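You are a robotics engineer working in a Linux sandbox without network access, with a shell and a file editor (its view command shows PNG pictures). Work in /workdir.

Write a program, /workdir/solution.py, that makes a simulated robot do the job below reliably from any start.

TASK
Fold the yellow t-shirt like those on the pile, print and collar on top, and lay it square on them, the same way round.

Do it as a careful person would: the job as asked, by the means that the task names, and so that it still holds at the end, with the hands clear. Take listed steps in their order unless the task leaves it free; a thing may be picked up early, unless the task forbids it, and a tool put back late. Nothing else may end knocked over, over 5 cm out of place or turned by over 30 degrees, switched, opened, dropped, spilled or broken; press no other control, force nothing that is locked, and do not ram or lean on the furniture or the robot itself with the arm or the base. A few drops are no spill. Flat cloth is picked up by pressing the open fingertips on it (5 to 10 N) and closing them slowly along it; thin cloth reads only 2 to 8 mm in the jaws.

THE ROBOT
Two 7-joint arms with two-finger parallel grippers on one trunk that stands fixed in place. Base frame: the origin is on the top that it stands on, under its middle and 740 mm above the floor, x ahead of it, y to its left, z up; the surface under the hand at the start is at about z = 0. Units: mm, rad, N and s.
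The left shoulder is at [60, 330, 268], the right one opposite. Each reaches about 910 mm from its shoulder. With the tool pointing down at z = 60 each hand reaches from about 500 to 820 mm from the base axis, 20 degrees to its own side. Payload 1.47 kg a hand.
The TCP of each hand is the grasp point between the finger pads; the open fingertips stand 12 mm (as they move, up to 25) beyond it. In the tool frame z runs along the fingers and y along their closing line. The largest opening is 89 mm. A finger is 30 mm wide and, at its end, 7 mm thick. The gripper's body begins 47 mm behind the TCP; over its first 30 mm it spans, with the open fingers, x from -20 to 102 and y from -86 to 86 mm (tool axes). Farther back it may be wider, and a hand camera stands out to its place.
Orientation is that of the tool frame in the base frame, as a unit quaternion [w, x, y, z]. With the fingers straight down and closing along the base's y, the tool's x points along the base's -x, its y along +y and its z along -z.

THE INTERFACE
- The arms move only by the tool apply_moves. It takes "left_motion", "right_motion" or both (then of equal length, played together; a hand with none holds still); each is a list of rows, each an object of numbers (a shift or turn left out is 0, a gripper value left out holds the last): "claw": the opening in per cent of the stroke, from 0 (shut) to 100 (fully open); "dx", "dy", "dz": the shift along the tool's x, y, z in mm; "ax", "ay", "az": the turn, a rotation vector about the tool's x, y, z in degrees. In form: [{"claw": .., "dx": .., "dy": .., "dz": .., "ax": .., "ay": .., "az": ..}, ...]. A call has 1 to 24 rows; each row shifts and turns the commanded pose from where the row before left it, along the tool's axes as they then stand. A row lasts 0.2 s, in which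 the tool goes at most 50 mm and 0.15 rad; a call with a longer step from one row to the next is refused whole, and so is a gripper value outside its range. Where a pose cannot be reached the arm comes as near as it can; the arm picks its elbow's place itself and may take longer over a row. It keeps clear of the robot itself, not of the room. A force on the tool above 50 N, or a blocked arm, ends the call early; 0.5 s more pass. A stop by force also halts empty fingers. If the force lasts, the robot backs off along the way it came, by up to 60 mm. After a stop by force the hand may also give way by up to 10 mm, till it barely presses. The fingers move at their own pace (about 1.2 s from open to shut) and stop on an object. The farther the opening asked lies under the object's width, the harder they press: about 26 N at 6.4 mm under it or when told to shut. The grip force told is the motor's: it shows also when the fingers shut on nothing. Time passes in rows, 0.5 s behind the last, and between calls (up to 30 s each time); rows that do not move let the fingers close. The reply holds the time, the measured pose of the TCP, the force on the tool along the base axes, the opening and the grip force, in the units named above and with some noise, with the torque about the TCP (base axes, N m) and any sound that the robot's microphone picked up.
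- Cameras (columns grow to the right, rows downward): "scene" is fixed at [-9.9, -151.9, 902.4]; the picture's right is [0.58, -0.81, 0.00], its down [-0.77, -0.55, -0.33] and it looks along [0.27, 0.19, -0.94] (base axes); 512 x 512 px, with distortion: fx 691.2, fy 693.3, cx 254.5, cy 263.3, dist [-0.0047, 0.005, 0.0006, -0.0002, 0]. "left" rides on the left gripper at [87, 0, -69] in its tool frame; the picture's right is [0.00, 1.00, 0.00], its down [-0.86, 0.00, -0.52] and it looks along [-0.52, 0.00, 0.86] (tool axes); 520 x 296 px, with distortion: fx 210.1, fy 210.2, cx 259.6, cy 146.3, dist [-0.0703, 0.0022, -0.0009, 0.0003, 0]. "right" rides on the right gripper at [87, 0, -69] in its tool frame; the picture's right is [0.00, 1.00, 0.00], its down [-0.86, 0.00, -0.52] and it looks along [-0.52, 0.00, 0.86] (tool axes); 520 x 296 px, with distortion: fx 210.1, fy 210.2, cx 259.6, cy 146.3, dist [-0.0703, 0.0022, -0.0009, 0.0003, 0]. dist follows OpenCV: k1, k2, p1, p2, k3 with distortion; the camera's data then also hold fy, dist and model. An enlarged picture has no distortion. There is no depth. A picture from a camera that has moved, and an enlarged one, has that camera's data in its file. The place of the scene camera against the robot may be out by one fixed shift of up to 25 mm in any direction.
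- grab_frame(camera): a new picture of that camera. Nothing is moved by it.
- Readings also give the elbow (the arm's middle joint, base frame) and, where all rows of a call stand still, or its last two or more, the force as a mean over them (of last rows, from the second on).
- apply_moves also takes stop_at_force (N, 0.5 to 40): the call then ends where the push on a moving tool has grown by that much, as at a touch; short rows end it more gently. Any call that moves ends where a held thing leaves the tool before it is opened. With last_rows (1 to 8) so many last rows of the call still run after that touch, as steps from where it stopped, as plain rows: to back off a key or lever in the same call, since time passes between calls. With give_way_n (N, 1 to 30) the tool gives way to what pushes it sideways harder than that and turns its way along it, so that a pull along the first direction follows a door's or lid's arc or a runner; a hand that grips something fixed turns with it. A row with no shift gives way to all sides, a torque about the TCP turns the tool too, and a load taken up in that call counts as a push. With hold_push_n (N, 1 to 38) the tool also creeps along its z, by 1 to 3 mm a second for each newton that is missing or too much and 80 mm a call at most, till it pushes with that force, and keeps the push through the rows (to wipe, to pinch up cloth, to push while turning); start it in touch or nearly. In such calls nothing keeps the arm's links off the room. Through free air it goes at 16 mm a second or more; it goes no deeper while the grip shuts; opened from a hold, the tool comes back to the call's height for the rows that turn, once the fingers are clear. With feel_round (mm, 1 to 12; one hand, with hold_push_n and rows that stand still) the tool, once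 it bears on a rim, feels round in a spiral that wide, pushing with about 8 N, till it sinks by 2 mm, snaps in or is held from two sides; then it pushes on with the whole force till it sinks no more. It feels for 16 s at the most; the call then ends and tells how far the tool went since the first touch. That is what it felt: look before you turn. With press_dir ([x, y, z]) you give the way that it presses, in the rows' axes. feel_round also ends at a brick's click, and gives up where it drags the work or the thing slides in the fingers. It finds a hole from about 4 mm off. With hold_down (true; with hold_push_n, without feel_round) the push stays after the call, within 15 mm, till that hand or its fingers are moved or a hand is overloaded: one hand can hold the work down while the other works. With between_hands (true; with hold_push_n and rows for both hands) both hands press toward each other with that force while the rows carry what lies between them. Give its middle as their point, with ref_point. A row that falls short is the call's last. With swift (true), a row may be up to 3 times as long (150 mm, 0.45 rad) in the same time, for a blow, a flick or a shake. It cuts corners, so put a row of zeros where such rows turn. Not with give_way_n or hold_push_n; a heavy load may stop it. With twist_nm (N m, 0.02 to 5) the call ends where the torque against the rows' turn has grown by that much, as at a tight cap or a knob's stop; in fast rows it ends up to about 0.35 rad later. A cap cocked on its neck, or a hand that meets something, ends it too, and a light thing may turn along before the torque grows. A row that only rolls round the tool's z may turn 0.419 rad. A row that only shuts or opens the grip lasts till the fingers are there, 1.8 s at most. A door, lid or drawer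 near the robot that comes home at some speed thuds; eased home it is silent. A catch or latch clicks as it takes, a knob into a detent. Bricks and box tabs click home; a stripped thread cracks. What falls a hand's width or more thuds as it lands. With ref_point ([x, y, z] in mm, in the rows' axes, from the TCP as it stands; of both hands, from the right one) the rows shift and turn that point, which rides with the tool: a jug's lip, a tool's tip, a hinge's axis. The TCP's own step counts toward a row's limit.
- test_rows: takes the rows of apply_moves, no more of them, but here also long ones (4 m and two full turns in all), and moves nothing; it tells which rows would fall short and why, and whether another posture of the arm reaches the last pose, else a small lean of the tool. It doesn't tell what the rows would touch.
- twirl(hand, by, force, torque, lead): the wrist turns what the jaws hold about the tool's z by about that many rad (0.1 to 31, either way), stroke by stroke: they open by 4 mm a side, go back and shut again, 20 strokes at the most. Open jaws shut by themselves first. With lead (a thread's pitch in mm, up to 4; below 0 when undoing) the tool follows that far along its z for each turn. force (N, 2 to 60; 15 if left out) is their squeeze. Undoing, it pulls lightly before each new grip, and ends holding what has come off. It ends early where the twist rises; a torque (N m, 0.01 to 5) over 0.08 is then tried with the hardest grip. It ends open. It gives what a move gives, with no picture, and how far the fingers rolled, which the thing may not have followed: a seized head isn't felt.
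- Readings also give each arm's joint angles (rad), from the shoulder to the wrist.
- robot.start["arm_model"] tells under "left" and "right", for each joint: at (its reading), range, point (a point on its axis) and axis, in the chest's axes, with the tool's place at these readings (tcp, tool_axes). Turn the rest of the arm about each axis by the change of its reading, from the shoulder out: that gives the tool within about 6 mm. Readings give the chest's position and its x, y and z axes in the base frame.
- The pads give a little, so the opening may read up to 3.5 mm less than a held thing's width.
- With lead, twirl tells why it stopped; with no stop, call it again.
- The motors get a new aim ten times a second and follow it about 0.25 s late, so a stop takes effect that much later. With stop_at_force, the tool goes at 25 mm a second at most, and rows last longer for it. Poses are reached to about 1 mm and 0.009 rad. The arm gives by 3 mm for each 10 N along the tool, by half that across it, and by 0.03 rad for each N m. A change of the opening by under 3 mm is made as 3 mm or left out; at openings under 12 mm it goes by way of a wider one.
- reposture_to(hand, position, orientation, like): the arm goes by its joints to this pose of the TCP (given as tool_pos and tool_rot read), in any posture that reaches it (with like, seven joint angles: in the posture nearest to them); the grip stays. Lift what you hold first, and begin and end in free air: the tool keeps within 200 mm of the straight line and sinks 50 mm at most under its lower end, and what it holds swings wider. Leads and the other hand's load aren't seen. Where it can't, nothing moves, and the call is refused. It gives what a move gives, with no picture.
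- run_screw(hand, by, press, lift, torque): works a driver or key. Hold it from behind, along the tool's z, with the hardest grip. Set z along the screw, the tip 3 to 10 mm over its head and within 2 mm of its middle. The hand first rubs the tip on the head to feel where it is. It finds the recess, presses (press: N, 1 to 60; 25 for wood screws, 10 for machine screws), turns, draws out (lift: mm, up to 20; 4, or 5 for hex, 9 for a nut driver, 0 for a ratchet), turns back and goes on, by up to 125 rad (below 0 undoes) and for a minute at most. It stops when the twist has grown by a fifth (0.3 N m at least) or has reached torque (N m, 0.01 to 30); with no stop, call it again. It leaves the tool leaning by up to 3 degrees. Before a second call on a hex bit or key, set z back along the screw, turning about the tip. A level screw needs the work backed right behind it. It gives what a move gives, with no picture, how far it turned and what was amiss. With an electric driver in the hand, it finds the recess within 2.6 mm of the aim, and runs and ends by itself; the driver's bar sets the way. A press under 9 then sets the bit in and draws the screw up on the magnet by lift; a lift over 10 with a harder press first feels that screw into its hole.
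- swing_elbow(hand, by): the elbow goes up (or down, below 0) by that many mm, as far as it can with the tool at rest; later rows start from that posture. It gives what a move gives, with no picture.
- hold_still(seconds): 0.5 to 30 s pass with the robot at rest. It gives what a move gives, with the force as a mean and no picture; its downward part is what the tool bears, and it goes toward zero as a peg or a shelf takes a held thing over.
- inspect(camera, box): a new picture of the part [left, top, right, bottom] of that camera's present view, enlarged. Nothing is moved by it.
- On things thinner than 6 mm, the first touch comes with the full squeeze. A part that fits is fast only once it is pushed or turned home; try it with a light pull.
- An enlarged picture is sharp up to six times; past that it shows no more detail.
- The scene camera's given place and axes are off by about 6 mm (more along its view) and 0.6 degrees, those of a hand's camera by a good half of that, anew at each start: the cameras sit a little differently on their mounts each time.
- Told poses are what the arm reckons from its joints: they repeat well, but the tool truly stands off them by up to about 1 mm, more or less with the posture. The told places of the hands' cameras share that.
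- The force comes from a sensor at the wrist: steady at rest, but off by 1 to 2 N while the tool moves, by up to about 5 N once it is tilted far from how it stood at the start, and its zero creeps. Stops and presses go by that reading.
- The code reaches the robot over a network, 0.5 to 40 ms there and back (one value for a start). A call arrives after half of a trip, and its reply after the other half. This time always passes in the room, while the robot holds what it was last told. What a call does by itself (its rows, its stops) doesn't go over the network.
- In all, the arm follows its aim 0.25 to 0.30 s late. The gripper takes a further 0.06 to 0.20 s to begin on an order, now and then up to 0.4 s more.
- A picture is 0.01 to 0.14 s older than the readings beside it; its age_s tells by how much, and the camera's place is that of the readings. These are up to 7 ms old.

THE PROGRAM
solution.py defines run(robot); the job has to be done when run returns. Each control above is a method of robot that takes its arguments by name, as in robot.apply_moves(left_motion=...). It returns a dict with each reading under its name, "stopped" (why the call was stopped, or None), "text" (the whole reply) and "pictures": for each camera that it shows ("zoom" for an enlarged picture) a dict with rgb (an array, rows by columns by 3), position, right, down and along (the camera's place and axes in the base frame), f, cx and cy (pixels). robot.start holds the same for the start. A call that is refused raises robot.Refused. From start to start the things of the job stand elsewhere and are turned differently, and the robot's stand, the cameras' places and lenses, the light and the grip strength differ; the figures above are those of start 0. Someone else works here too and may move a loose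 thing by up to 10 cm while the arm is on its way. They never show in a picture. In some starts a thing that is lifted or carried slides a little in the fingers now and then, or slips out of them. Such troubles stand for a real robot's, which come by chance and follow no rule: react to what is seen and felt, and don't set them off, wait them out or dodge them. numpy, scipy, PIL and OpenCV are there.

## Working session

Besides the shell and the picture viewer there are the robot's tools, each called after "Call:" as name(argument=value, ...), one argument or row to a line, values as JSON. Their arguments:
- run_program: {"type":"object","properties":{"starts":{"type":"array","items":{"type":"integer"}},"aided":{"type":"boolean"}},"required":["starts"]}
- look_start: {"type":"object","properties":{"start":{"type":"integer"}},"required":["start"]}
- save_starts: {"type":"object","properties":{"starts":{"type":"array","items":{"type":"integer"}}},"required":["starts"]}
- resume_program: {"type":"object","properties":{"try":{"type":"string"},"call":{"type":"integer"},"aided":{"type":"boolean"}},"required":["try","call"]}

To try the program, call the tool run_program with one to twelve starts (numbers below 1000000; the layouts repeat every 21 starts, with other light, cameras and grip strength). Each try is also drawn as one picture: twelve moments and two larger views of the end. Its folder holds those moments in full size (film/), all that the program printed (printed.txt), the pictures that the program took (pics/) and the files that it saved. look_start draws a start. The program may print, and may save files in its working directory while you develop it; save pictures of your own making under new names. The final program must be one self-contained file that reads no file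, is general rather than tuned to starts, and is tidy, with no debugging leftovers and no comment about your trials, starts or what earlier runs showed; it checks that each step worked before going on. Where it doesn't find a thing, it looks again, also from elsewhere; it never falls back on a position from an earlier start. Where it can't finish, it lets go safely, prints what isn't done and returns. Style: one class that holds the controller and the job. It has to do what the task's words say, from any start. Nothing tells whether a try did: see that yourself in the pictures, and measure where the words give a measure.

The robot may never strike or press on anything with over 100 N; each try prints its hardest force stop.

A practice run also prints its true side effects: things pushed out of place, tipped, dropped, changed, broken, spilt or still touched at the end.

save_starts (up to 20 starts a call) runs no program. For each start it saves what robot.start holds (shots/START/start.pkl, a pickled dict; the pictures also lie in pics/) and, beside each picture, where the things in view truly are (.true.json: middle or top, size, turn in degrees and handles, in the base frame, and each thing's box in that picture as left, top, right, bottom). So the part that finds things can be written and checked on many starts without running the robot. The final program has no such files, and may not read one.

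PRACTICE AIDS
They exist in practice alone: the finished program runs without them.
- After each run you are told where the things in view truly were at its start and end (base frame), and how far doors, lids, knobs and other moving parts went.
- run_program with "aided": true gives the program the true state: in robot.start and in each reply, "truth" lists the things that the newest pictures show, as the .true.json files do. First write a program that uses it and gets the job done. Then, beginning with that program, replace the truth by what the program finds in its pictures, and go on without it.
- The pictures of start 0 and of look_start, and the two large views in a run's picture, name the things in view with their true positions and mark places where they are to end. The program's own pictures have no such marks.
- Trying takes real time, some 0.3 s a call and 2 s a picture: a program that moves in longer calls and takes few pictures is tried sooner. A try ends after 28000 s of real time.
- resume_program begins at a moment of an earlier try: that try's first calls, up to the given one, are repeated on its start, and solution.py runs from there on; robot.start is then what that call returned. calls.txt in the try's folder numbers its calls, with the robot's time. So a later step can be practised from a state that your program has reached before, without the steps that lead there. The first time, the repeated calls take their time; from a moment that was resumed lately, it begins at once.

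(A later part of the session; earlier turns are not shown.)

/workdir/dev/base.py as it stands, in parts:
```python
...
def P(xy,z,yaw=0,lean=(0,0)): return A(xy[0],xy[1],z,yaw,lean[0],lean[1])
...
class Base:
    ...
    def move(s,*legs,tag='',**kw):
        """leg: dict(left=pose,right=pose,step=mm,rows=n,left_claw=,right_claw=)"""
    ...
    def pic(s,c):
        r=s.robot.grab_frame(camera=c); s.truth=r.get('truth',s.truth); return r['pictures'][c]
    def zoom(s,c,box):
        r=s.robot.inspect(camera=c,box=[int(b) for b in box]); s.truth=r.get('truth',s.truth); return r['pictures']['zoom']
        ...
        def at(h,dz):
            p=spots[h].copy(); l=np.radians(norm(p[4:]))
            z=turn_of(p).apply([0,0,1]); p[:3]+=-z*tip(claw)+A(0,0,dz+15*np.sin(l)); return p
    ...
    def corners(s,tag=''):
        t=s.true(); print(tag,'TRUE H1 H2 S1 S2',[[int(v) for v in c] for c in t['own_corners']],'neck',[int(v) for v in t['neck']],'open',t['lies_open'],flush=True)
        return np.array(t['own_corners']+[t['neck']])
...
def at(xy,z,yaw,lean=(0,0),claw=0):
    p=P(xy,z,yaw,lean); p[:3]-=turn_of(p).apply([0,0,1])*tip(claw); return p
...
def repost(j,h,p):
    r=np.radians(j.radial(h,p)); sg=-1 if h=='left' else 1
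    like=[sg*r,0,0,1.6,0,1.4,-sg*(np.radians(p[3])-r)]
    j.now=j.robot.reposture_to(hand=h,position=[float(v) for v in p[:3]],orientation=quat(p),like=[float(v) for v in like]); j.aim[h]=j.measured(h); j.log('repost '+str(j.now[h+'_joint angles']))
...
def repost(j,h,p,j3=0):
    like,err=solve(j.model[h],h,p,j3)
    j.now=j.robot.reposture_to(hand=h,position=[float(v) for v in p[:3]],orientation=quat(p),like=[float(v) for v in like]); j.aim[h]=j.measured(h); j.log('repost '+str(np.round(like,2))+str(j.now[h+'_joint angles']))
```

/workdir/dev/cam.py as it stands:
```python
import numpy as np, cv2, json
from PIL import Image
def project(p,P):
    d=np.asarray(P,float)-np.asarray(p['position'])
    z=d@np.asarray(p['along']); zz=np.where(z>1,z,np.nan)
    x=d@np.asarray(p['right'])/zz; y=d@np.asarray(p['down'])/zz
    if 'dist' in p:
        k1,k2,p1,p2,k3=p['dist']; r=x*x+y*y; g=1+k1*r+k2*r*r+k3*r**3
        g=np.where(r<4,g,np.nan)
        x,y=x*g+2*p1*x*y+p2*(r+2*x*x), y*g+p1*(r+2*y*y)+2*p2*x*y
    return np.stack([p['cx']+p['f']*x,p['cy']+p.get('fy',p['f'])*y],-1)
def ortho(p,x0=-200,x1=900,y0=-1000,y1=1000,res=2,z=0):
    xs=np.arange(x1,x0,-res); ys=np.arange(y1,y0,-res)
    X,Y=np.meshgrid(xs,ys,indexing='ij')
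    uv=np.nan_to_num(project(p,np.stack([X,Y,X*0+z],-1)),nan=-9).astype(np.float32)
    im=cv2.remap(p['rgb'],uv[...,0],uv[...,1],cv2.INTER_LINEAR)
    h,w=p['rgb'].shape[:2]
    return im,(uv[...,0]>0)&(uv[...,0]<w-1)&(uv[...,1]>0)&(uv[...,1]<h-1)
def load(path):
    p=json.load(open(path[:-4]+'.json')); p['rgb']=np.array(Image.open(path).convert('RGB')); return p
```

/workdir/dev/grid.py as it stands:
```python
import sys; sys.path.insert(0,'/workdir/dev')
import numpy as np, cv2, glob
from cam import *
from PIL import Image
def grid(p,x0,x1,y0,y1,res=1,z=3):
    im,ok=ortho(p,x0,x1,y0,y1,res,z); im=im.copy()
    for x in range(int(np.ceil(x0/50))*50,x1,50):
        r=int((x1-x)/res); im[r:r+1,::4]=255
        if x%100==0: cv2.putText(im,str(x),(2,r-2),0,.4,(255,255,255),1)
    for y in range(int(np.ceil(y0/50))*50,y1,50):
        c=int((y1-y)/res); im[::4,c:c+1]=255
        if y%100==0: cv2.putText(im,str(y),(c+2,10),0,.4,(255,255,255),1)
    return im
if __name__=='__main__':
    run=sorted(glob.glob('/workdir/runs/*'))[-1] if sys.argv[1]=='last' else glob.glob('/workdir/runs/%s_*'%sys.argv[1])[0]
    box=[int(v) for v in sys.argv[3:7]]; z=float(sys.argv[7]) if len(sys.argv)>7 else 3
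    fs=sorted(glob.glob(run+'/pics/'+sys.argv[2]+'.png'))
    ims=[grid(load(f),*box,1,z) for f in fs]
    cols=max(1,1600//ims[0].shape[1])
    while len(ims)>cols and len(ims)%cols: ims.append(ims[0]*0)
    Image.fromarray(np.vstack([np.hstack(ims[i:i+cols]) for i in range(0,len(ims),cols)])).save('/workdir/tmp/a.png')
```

View /workdir/tmp/a.png

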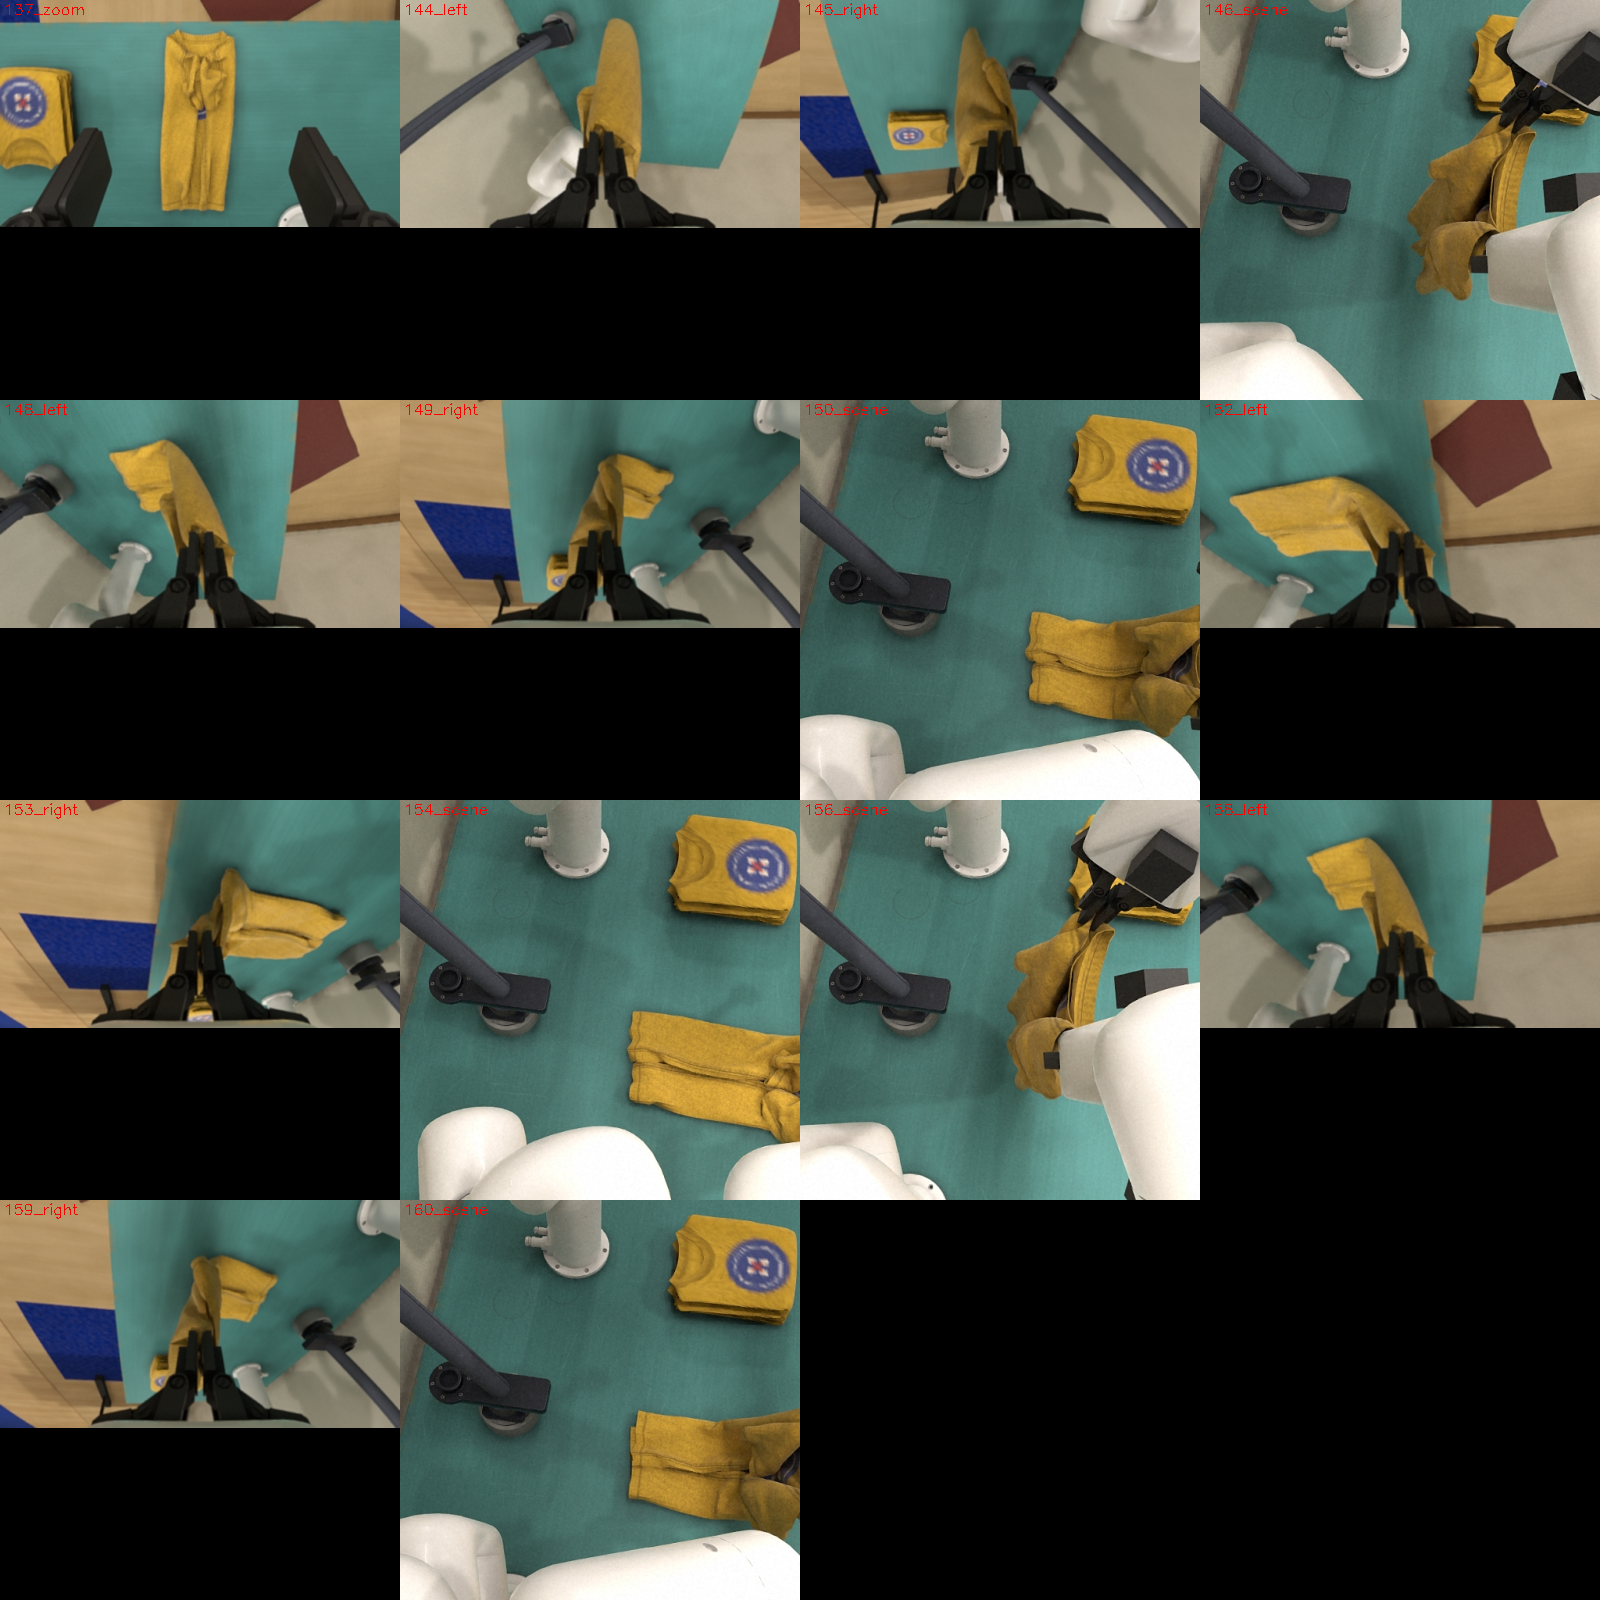

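```bash
cd /workdir; cat > solution.py <<'E'
import sys; sys.path.insert(0,'/workdir/dev')
from base import *
def look(j,h,x=440,y=-70):
    repost(j,h,P((x,y),490,0,(25,0))); j.move({h+'_claw':100}); return j.zoom(h,[140,80,380,260])
def run(robot):
    j=Base(robot)
    def both(x,z,l,y=-74,w=66,st=35): return dict(left=at((x,y+w),z,75,(l,-10)),right=at((x,y-w),z,-75,(l,10)),step=st)
    j.move(dict(left_claw=40,right_claw=40,rows=3),both(205,60,-5),both(215,110,-15,w=80),tag='let go')
    repost(j,'left',P((400,300),300,0))
    look(j,'right',400); j.pic('scene'); j.corners()
E
```

```text
(no output)
```

Call:
resume_program(
  try="023_start4",
  call=123,
  aided=true,
)

```text
start 4: the program ran to its end; ended at 205 s after 6 calls; force stops 0; side effects: none; picture: runs/024_start4/film.png
truly, at the start (base frame, mm): yellow t-shirt middle [306.0, -7.0, 26.0], its own corners (two of the hem, then the upper outer ends) [[288.0, -4.0, 1.0], [331.0, -55.0, 1.0], [358.0, -87.0, 5.0], [229.0, 54.0, 1.0]], the middle of its top edge [326.0, -121.0, 1.0], 24% lying open; folded yellow t-shirt middle [351.0, 310.0, 52.0], turned 89.0 degrees; folded yellow t-shirt middle [344.0, 305.0, 31.0], turned 90.0 degrees; folded yellow t-shirt middle [351.0, 314.0, 10.0], turned 88.0 degrees
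truly, at the end (base frame, mm): yellow t-shirt middle [283.0, -65.0, 15.0], its own corners (two of the hem, then the upper outer ends) [[217.0, -51.0, 9.0], [222.0, -64.0, 10.0], [233.0, -151.0, 4.0], [253.0, -21.0, 9.0]], the middle of its top edge [217.0, -80.0, 40.0], 24% lying open; folded yellow t-shirt middle [351.0, 310.0, 52.0], turned 89.0 degrees; folded yellow t-shirt middle [344.0, 305.0, 31.0], turned 90.0 degrees; folded yellow t-shirt middle [351.0, 314.0, 10.0], turned 88.0 degrees
GUARD let go right -54.167722350094124 0.01003111933833356
 TRUE H1 H2 S1 S2 [[217, -51, 9], [222, -64, 10], [233, -151, 4], [253, -21, 9]] neck [217, -80, 40] open 0.24
```

```bash
cd /workdir; python3 - <<'E'
import sys; sys.path.insert(0,'/workdir/dev')
from grid import *
a=grid(load(sorted(glob.glob('runs/024*/pics/*zoom.png'))[-1]),130,480,-260,120,.5,20)
b=cv2.resize(np.array(Image.open('runs/023_start4/pics/146_scene.png').convert('RGB')),(700,700))
Image.fromarray(np.hstack([a,b])).save('tmp/a.png')
E
```

```text
(no output)
```

View /workdir/tmp/a.png

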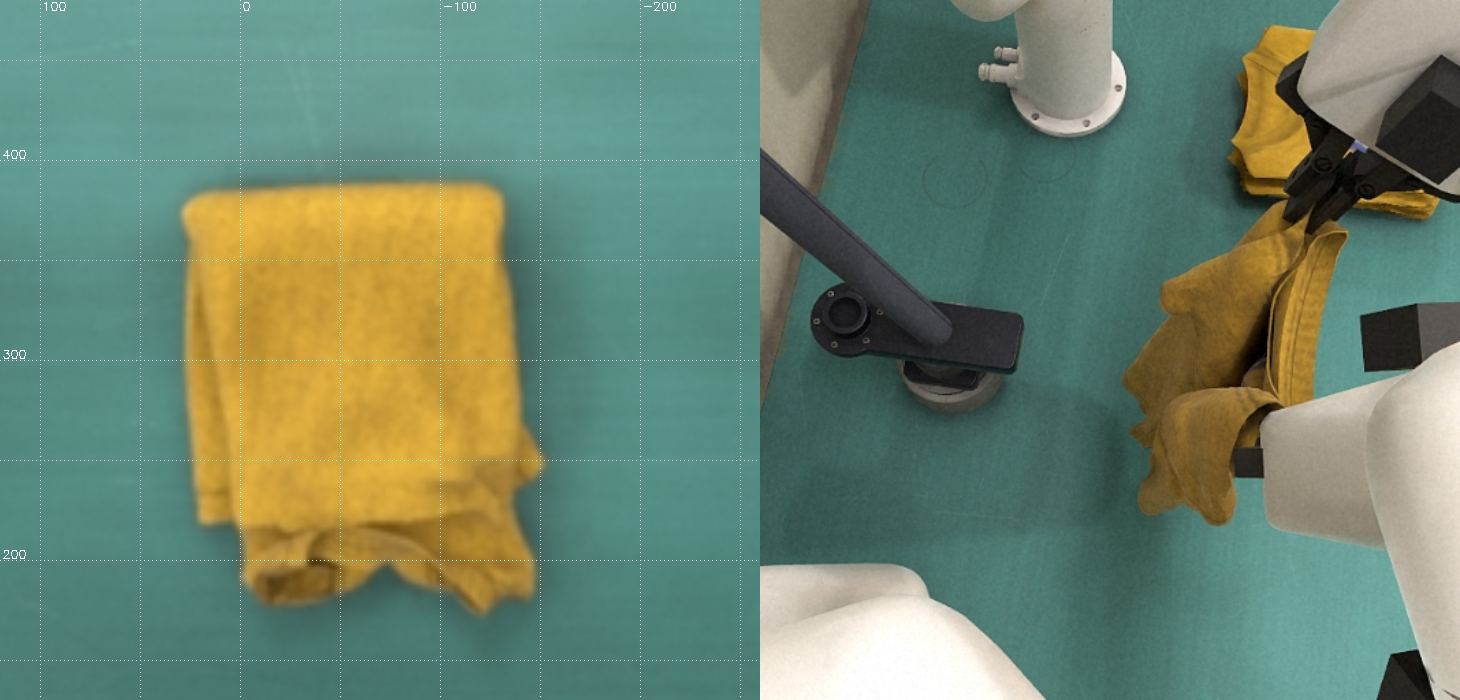

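```bash
cd /workdir; ls; ls dev runs | head -80; cat dev/base.py
```

```text
dev
pics
runs
shots
solution.py
start0
tmp
dev:
__pycache__
base.py
cam.py
grid.py
kin.py
last.sh
lib.py
sheet.py

runs:
002_start1
004_start0
005_start4
006_start0
006_start1
006_start10
006_start13
006_start14
006_start2
006_start3
006_start4
006_start5
006_start6
006_start7
006_start9
007_start4
008_start4
009_start4
010_start4
011_start4
012_start4
013_start4
014_start4
015_start4
016_start4
017_start4
018_start4
019_start4
020_start4
021_start4
022_start4
023_start4
024_start4
import numpy as np, cv2, time, os
from scipy.spatial.transform import Rotation as Rot
from scipy import ndimage as ndi
from cam import project
HANDS=('left','right')
SHOULDER={'left':np.array([60.,330,268]),'right':np.array([60.,-330,268])}
OTHER={'left':'right','right':'left'}
FLIP=Rot.from_matrix(np.diag([1.,-1,-1]))
A=lambda *a: np.array(a,float)
def wrap(a,span=360): return (a+span/2)%span-span/2
def unit(deg): return np.array([np.cos(np.radians(deg)),np.sin(np.radians(deg))])
def heading(v): return np.degrees(np.arctan2(v[1],v[0]))
def norm(v): return float(np.linalg.norm(v))
def turn_of(pose):
    "pose = x,y,z,yaw,leanx,leany"
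    return Rot.from_rotvec([pose[5],-pose[4],0],degrees=True)*Rot.from_euler('z',pose[3],degrees=True)*FLIP
def P(xy,z,yaw=0,lean=(0,0)): return A(xy[0],xy[1],z,yaw,lean[0],lean[1])
X0,X1,Y0,Y1=-200,800,-1000,1100
class Base:
    def __init__(s,robot):
        s.robot=robot; s.t0=time.time(); s.truth=robot.start.get('truth'); s.n=0
        s.now=robot.start
        if 'left_tool_pos' not in s.now: s.now=robot.hold_still(seconds=.5)
        s.aim={h:s.measured(h) for h in HANDS}
        import pickle
        s.model=robot.start.get('arm_model') or pickle.load(open('/workdir/shots/4/start.pkl','rb'))['arm_model']
    def radial(s,h,p): return heading(np.asarray(p[:2])-SHOULDER[h][:2])
    def measured(s,h):
        p=np.array(s.now[h+'_tool_pos']); q=s.now[h+'_tool_rot']; R=Rot.from_quat([*q[1:],q[0]])
        z=R.apply([0,0,1]); lean=z[:2]/max(norm(z[:2]),1e-9)*np.degrees(np.arccos(np.clip(-z[2],-1,1)))
        yaw=heading((Rot.from_rotvec([lean[1],-lean[0],0],degrees=True).inv()*R).apply([1,0,0]))
        j7=np.degrees(s.now[h+'_joint angles'][6]); near=s.radial(h,p)+(j7 if h=='left' else -j7)
        return A(*p,near+wrap(yaw-near),*lean)
    def log(s,tag=''):
        q=s.now
        with open('log.txt','a') as f: print(f"[{time.time()-s.t0:.0f}s t={q['t']}] {tag}",*[f"{h[0]}:{np.round(s.measured(h)).astype(int).tolist()} F{q[h+'_wrist_force']} o{q[h+'_opening']} e{q[h+'_elbow'][0]:.0f}" for h in HANDS],file=f)
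        extra=[l for l in q['text'].split('\n') if not l.startswith(('left_','right_','chest','t:')) and 'joints allow' not in l and 'as much as was asked' not in l]
        if extra: print('     ',extra)
    def move(s,*legs,tag='',**kw):
        """leg: dict(left=pose,right=pose,step=mm,rows=n,left_claw=,right_claw=)"""
        hands=[h for h in HANDS if any(h in l or h+'_claw' in l for l in legs)]
        rows={h:[] for h in hands}; at={h:s.aim[h].copy() for h in hands}; ends=[]
        fast=3 if kw.get('swift') else 1
        for l in legs:
            to={h:np.array(l.get(h,at[h]),float) for h in hands}
            n=l.get('rows',1)
            for h in hands:
                d=to[h]-at[h]
                ang=sum((turn_of(at[h]+d*k/4).inv()*turn_of(at[h]+d*(k+1)/4)).magnitude() for k in range(4))
                n=max(n,int(np.ceil(max(norm(d[:3])/l.get('step',48),ang/(.14*fast))-1e-6)))
            for k in range(n):
                for h in hands:
                    a=at[h]+(to[h]-at[h])*k/n; b=at[h]+(to[h]-at[h])*(k+1)/n
                    Ra=turn_of(a).inv()
                    row=dict(zip(('dx','dy','dz','ax','ay','az'),map(float,[*Ra.apply(b[:3]-a[:3]),*(Ra*turn_of(b)).as_rotvec(degrees=True)])))
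                    if h+'_claw' in l: row['claw']=float(l[h+'_claw'])
                    rows[h].append(row)
                ends.append({h:at[h]+(to[h]-at[h])*(k+1)/n for h in hands})
            at=to
        for h in hands:
            q=np.array(s.now[h+'_joint angles']); worst=1e9; lim=1e9
            for e in ends:
                q,pts,err=follow(s.model[h],q,e[h]); worst=min(worst,pts[3,0]); lim=min(lim,np.min(np.minimum(q-RANGE[:,0],RANGE[:,1]-q)))
                if err>3: print('UNREACH',h,np.round(e[h]),err); break
            if worst<-60 or lim<.05: print('GUARD',tag,h,worst,lim)
            if worst<-90: raise RuntimeError('elbow')
        ok=True
        for i in range(0,len(ends),24):
            before=s.now
            s.now=s.robot.apply_moves(**{h+'_motion':rows[h][i:i+24] for h in hands},**kw); s.log(tag)
            import pickle
            with open('moves.pkl','ab') as f: pickle.dump(({k:v for k,v in before.items() if k not in('pictures','truth')},ends[i:i+24],{k:v for k,v in s.now.items() if k not in('pictures','truth')}),f)
            last=ends[min(i+24,len(ends))-1]
            for h in hands:
                m=s.measured(h)
                short='out of reach' in s.now['text'] and norm(m[:3]-last[h][:3])>4
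                s.aim[h]=m if s.now['stopped'] or short or 'hold_push_n' in kw else last[h]
                ok&=not short
            if s.now['stopped']: return False
        return ok
    def pic(s,c):
        r=s.robot.grab_frame(camera=c); s.truth=r.get('truth',s.truth); return r['pictures'][c]
    def zoom(s,c,box):
        r=s.robot.inspect(camera=c,box=[int(b) for b in box]); s.truth=r.get('truth',s.truth); return r['pictures']['zoom']
    def true(s,name='yellow t-shirt'):
        return [t for t in s.truth if t['name']==name][0]
    def pinch(s,spots,claw=50,force=7,over=5,via=70):
        "spots: hand -> pose (z = surface height)"
        def at(h,dz):
            p=spots[h].copy(); l=np.radians(norm(p[4:]))
            z=turn_of(p).apply([0,0,1]); p[:3]+=-z*tip(claw)+A(0,0,dz+15*np.sin(l)); return p
        s.move({**{h:at(h,via) for h in spots},**{h+'_claw':claw for h in spots}},{h:at(h,over) for h in spots},tag='to pinch')
        s.move(dict(rows=2,**{h+'_claw':claw for h in spots}),{h+'_claw':0 for h in spots},hold_push_n=force,tag='pinch')
    def up(s,h,dz): return s.aim[h]+A(0,0,dz,0,0,0)
    def corners(s,tag=''):
        t=s.true(); print(tag,'TRUE H1 H2 S1 S2',[[int(v) for v in c] for c in t['own_corners']],'neck',[int(v) for v in t['neck']],'open',t['lies_open'],flush=True)
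        return np.array(t['own_corners']+[t['neck']])
def wrist_of(pose):
    R=turn_of(pose); return pose[:3]-R.apply([76,0,247])
def arm_state(h,pose):
    "distance shoulder-wrist, elbow x"
    w=wrist_of(pose)-SHOULDER[h]; D=norm(w); r=norm(w[:2])
    a=np.arccos(np.clip((297.7**2+D*D-351.2**2)/(2*297.7*D),-1,1))+np.arctan2(w[2],r)
    return D,60+297.7*np.cos(a)*w[0]/r
def tip(claw): return float(np.interp(claw,[0,15,30,50,75,100],[24.6,25.3,25.4,23.9,19.7,12.5]))
def arm_state(h,pose):
    "distance shoulder-wrist, rearmost elbow x"
    z=turn_of(pose).apply([0,0,1]); hub=pose[:3]-247*z-SHOULDER[h]
    out=A(*unit(heading(hub)),0); u=out*abs(z[2])+A(0,0,1)*(z@out); u=u-z*(u@z)+1e-6*A(0,0,1)
    w=hub-76*u/norm(u); D=norm(w); a=w/D
    c=np.clip((297.7**2+D*D-351.2**2)/(2*297.7*D),-1,1); up=A(0,0,1)-a*a[2]; up/=norm(up); side=np.cross(a,up)
    t=np.radians([-50,-25,0,25,50])
    return D,60+297.7*np.min(c*a[0]+np.sqrt(1-c*c)*(np.cos(t)*up[0]+np.sin(t)*side[0]))
def reach(h,xy,z,yaw=None,least=0):
    r=heading(A(*xy[:2])-SHOULDER[h][:2]); yaw=r if yaw is None else r+wrap(yaw-r)
    for l in range(least,95,3):
        p=P(xy,z,yaw,unit(r)*l)
        if arm_state(h,p)[0]<630: break
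    return p

RANGE=np.array([[-3.05433, 3.05433], [-2.02458, 2.05949], [-3.05433, 3.05433], [-0.05236, 3.15905], [-3.05433, 3.05433], [-1.65806, 3.10669], [-3.05433, 3.05433]])
def forward(m,q):
    if '_p' not in m:
        m['_p']=np.array(m['point'])+[0,0,268]; a=np.array(m['axis']); m['_a']=a/np.linalg.norm(a,axis=1)[:,None]
    turns=Rot.from_rotvec(m['_a']*(q-m['at'])[:,None]).as_matrix()
    R=np.eye(3); t=np.zeros(3); pts=np.empty((8,3)); axs=np.empty((7,3))
    for i in range(7):
        pts[i]=R@m['_p'][i]+t; axs[i]=R@m['_a'][i]; R=R@turns[i]; t=pts[i]-R@m['_p'][i]
    pts[7]=R@(np.array(m['tcp'])+[0,0,268])+t
    return pts,axs,R@np.array(m['tool_axes']).T
def follow(m,q,pose):
    want=turn_of(pose).as_matrix()
    for it in range(4):
        pts,axs,T=forward(m,q); E=want@T.T
        err=np.r_[(pose[:3]-pts[7])/300,(E[2,1]-E[1,2])/2,(E[0,2]-E[2,0])/2,(E[1,0]-E[0,1])/2]
        if it==3 or norm(err)<.002: break
        J=np.vstack([np.cross(axs,pts[7]-pts[:7]).T/300,axs.T])
        q=q+np.clip(J.T@np.linalg.solve(J@J.T+1e-4*np.eye(6),err),-.3,.3)
    return q,pts,norm(err)*300
def at(xy,z,yaw,lean=(0,0),claw=0):
    p=P(xy,z,yaw,lean); p[:3]-=turn_of(p).apply([0,0,1])*tip(claw); return p
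def quat(p):
    q=turn_of(p).as_quat(); return [float(q[3]),*map(float,q[:3])]
def repost(j,h,p):
    r=np.radians(j.radial(h,p)); sg=-1 if h=='left' else 1
    like=[sg*r,0,0,1.6,0,1.4,-sg*(np.radians(p[3])-r)]
    j.now=j.robot.reposture_to(hand=h,position=[float(v) for v in p[:3]],orientation=quat(p),like=[float(v) for v in like]); j.aim[h]=j.measured(h); j.log('repost '+str(j.now[h+'_joint angles']))
def solve(m,h,p,j3=0):
    r=np.radians(heading(p[:3]-247*turn_of(p).apply([0,0,1])-SHOULDER[h])); sg=-1 if h=='left' else 1
    q=A(sg*r,-.2,j3,1.9,0,1.3,-sg*(np.radians(p[3])-r)); want=turn_of(p).as_matrix(); free=[0,1,3,4,5,6]
    for it in range(60):
        pts,axs,T=forward(m,q)
        err=np.r_[(p[:3]-pts[7])/300,Rot.from_matrix(want@T.T).as_rotvec()]
        if norm(err)<1e-4: break
        J=np.vstack([np.cross(axs,pts[7]-pts[:7]).T/300,axs.T])[:,free]
        d=np.linalg.solve(J.T@J+1e-4*np.eye(6),J.T@err); q[free]+=d*min(1,.3/np.abs(d).max())
    return q,norm(err)
def repost(j,h,p,j3=0):
    like,err=solve(j.model[h],h,p,j3)
    j.now=j.robot.reposture_to(hand=h,position=[float(v) for v in p[:3]],orientation=quat(p),like=[float(v) for v in like]); j.aim[h]=j.measured(h); j.log('repost '+str(np.round(like,2))+str(j.now[h+'_joint angles']))
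```

```bash
cd /workdir; cat solution.py; cat dev/cam.py dev/grid.py dev/last.sh
```

```text
import sys; sys.path.insert(0,'/workdir/dev')
from base import *
def look(j,h,x=440,y=-70):
    repost(j,h,P((x,y),490,0,(25,0))); j.move({h+'_claw':100}); return j.zoom(h,[140,80,380,260])
def run(robot):
    j=Base(robot)
    def both(x,z,l,y=-74,w=66,st=35): return dict(left=at((x,y+w),z,75,(l,-10)),right=at((x,y-w),z,-75,(l,10)),step=st)
    j.move(dict(left_claw=40,right_claw=40,rows=3),both(205,60,-5),both(215,110,-15,w=80),tag='let go')
    repost(j,'left',P((400,300),300,0))
    look(j,'right',400); j.pic('scene'); j.corners()
import numpy as np, cv2, json
from PIL import Image
def project(p,P):
    d=np.asarray(P,float)-np.asarray(p['position'])
    z=d@np.asarray(p['along']); zz=np.where(z>1,z,np.nan)
    x=d@np.asarray(p['right'])/zz; y=d@np.asarray(p['down'])/zz
    if 'dist' in p:
        k1,k2,p1,p2,k3=p['dist']; r=x*x+y*y; g=1+k1*r+k2*r*r+k3*r**3
        g=np.where(r<4,g,np.nan)
        x,y=x*g+2*p1*x*y+p2*(r+2*x*x), y*g+p1*(r+2*y*y)+2*p2*x*y
    return np.stack([p['cx']+p['f']*x,p['cy']+p.get('fy',p['f'])*y],-1)
def ortho(p,x0=-200,x1=900,y0=-1000,y1=1000,res=2,z=0):
    xs=np.arange(x1,x0,-res); ys=np.arange(y1,y0,-res)
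    X,Y=np.meshgrid(xs,ys,indexing='ij')
    uv=np.nan_to_num(project(p,np.stack([X,Y,X*0+z],-1)),nan=-9).astype(np.float32)
    im=cv2.remap(p['rgb'],uv[...,0],uv[...,1],cv2.INTER_LINEAR)
    h,w=p['rgb'].shape[:2]
    return im,(uv[...,0]>0)&(uv[...,0]<w-1)&(uv[...,1]>0)&(uv[...,1]<h-1)
def load(path):
    p=json.load(open(path[:-4]+'.json')); p['rgb']=np.array(Image.open(path).convert('RGB')); return p
import sys; sys.path.insert(0,'/workdir/dev')
import numpy as np, cv2, glob
from cam import *
from PIL import Image
def grid(p,x0,x1,y0,y1,res=1,z=3):
    im,ok=ortho(p,x0,x1,y0,y1,res,z); im=im.copy()
    for x in range(int(np.ceil(x0/50))*50,x1,50):
        r=int((x1-x)/res); im[r:r+1,::4]=255
        if x%100==0: cv2.putText(im,str(x),(2,r-2),0,.4,(255,255,255),1)
    for y in range(int(np.ceil(y0/50))*50,y1,50):
        c=int((y1-y)/res); im[::4,c:c+1]=255
        if y%100==0: cv2.putText(im,str(y),(c+2,10),0,.4,(255,255,255),1)
    return im
if __name__=='__main__':
    run=sorted(glob.glob('/workdir/runs/*'))[-1] if sys.argv[1]=='last' else glob.glob('/workdir/runs/%s_*'%sys.argv[1])[0]
    box=[int(v) for v in sys.argv[3:7]]; z=float(sys.argv[7]) if len(sys.argv)>7 else 3
    fs=sorted(glob.glob(run+'/pics/'+sys.argv[2]+'.png'))
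    ims=[grid(load(f),*box,1,z) for f in fs]
    cols=max(1,1600//ims[0].shape[1])
    while len(ims)>cols and len(ims)%cols: ims.append(ims[0]*0)
    Image.fromarray(np.vstack([np.hstack(ims[i:i+cols]) for i in range(0,len(ims),cols)])).save('/workdir/tmp/a.png')
cd /workdir; date; python3 dev/sheet.py last "${1:-pics/*}" ${2:-3} ${3:-520}; d=$(ls -d runs/* | tail -1); echo $d; cut -c1-220 $d/log.txt | tail -${4:-14}
```

```bash
cd /workdir; ls shots/4 shots/4/pics; cat shots/4/pics/000_scene.true.json | head -c 3500; echo; ls runs/020_start4 runs/022_start4/pics runs/024_start4; cat runs/020_start4/solution.py 2>/dev/null; cat runs/022_start4/calls.txt | cut -c1-150 | tail -40
```

```text
shots/4:
pics
start.pkl

shots/4/pics:
000_left.json
000_left.png
000_left.true.json
000_right.json
000_right.png
000_right.true.json
000_scene.json
000_scene.png
000_scene.true.json
{"time_s": 0.0, "things": [{"name": "yellow t-shirt", "centre": [306.0, -7.0, 26.0], "corners": [[193.0, 66.0, 7.0], [291.0, -121.0, 8.0], [422.0, -24.0, 5.0], [362.0, 78.0, 23.0]], "top_z": 73.0, "own_corners": [[288.0, -4.0, 1.0], [331.0, -55.0, 1.0], [358.0, -87.0, 5.0], [229.0, 54.0, 1.0]], "lies_open": 0.24, "neck": [326.0, -121.0, 1.0], "box": [290, 224, 457, 410]}, {"name": "folded yellow t-shirt", "centre": [351.0, 310.0, 52.0], "size": [189.0, 229.0, 21.0], "yaw": 89.0, "tilt": 0, "foot_top_z": [42.0, 62.0], "box": [344, 19, 508, 145]}, {"name": "folded yellow t-shirt", "centre": [344.0, 305.0, 31.0], "size": [189.0, 229.0, 21.0], "yaw": 90.0, "tilt": 0, "foot_top_z": [18.0, 43.0], "box": [342, 51, 498, 155]}, {"name": "folded yellow t-shirt", "centre": [351.0, 314.0, 10.0], "size": [189.0, 229.0, 21.0], "yaw": 88.0, "tilt": 0, "foot_top_z": [-2.0, 22.0], "box": [351, 135, 493, 161]}]}
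runs/020_start4:
calls.txt
film
film.png
log.txt
moves.pkl
pics
printed.txt
solution.py

runs/022_start4/pics:
116_zoom.json
116_zoom.png
124_scene.json
124_scene.png
135_zoom.json
135_zoom.png

runs/024_start4:
calls.txt
film
film.png
log.txt
moves.pkl
pics
printed.txt
solution.py
import sys; sys.path.insert(0,'/workdir/dev')
from base import *
def look(j,h,x=440,y=-70):
    repost(j,h,P((x,y),490,0,(25,0))); j.move({h+'_claw':100}); j.zoom(h,[140,80,380,260])
def run(robot):
    j=Base(robot)
    R=-10*unit(52)
    repost(j,'right',P((175,-185),100,52,R*1.5),-.3)
    repost(j,'left',P((175,70),100,-52,(0,0)),-.3)
    j.pinch(dict(left=P((167,76),0,-52,(0,0)),right=P((165,-192),0,52,R)),claw=45,via=60,over=8)
    def both(x,z,l,y=-58,w=135,st=40,a=52): return dict(left=at((x,y+w),z,-a,(l,-3)),right=at((x,y-w),z,a,(l,3)),step=st)
    j.move(both(200,100,-15),both(340,330,-15),both(480,440,0),both(540,420,10),tag='lift'); j.pic('left'); j.corners()
    j.move(both(520,380,10),both(330,230,-5),both(200,90,-10),both(150,18,-12,st=25),tag='lay'); j.pic('left'); j.pic('right')
    j.move(dict(left_claw=40,right_claw=40,rows=3),both(150,60,-15),both(250,200,-15),dict(left=P((400,300),300,0)),tag='let go')
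    look(j,'right'); j.corners()
61 93.5 s grab_frame
62 99.0 s apply_moves
63 99.9 s apply_moves
64 100.0 s grab_frame
65 100.0 s grab_frame
66 105.6 s apply_moves
67 108.5 s reposture_to
68 110.1 s apply_moves
69 110.1 s inspect
70 110.1 s grab_frame
71 112.3 s reposture_to
72 113.9 s reposture_to
73 115.1 s apply_moves
74 117.1 s apply_moves
75 121.2 s apply_moves
76 121.2 s grab_frame
77 125.3 s apply_moves
78 125.3 s grab_frame
79 125.3 s grab_frame
80 130.1 s apply_moves
81 132.7 s reposture_to
82 135.7 s apply_moves
83 135.7 s inspect
84 137.3 s reposture_to
85 139.0 s reposture_to
86 140.5 s apply_moves
87 146.5 s apply_moves
88 149.1 s apply_moves
89 152.1 s apply_moves
90 152.1 s grab_frame
91 153.3 s reposture_to
92 154.8 s reposture_to
93 155.8 s apply_moves
94 157.8 s apply_moves
95 160.3 s apply_moves
96 163.2 s apply_moves
97 165.5 s reposture_to
98 167.1 s reposture_to
99 168.6 s apply_moves
100 168.7 s inspect
```

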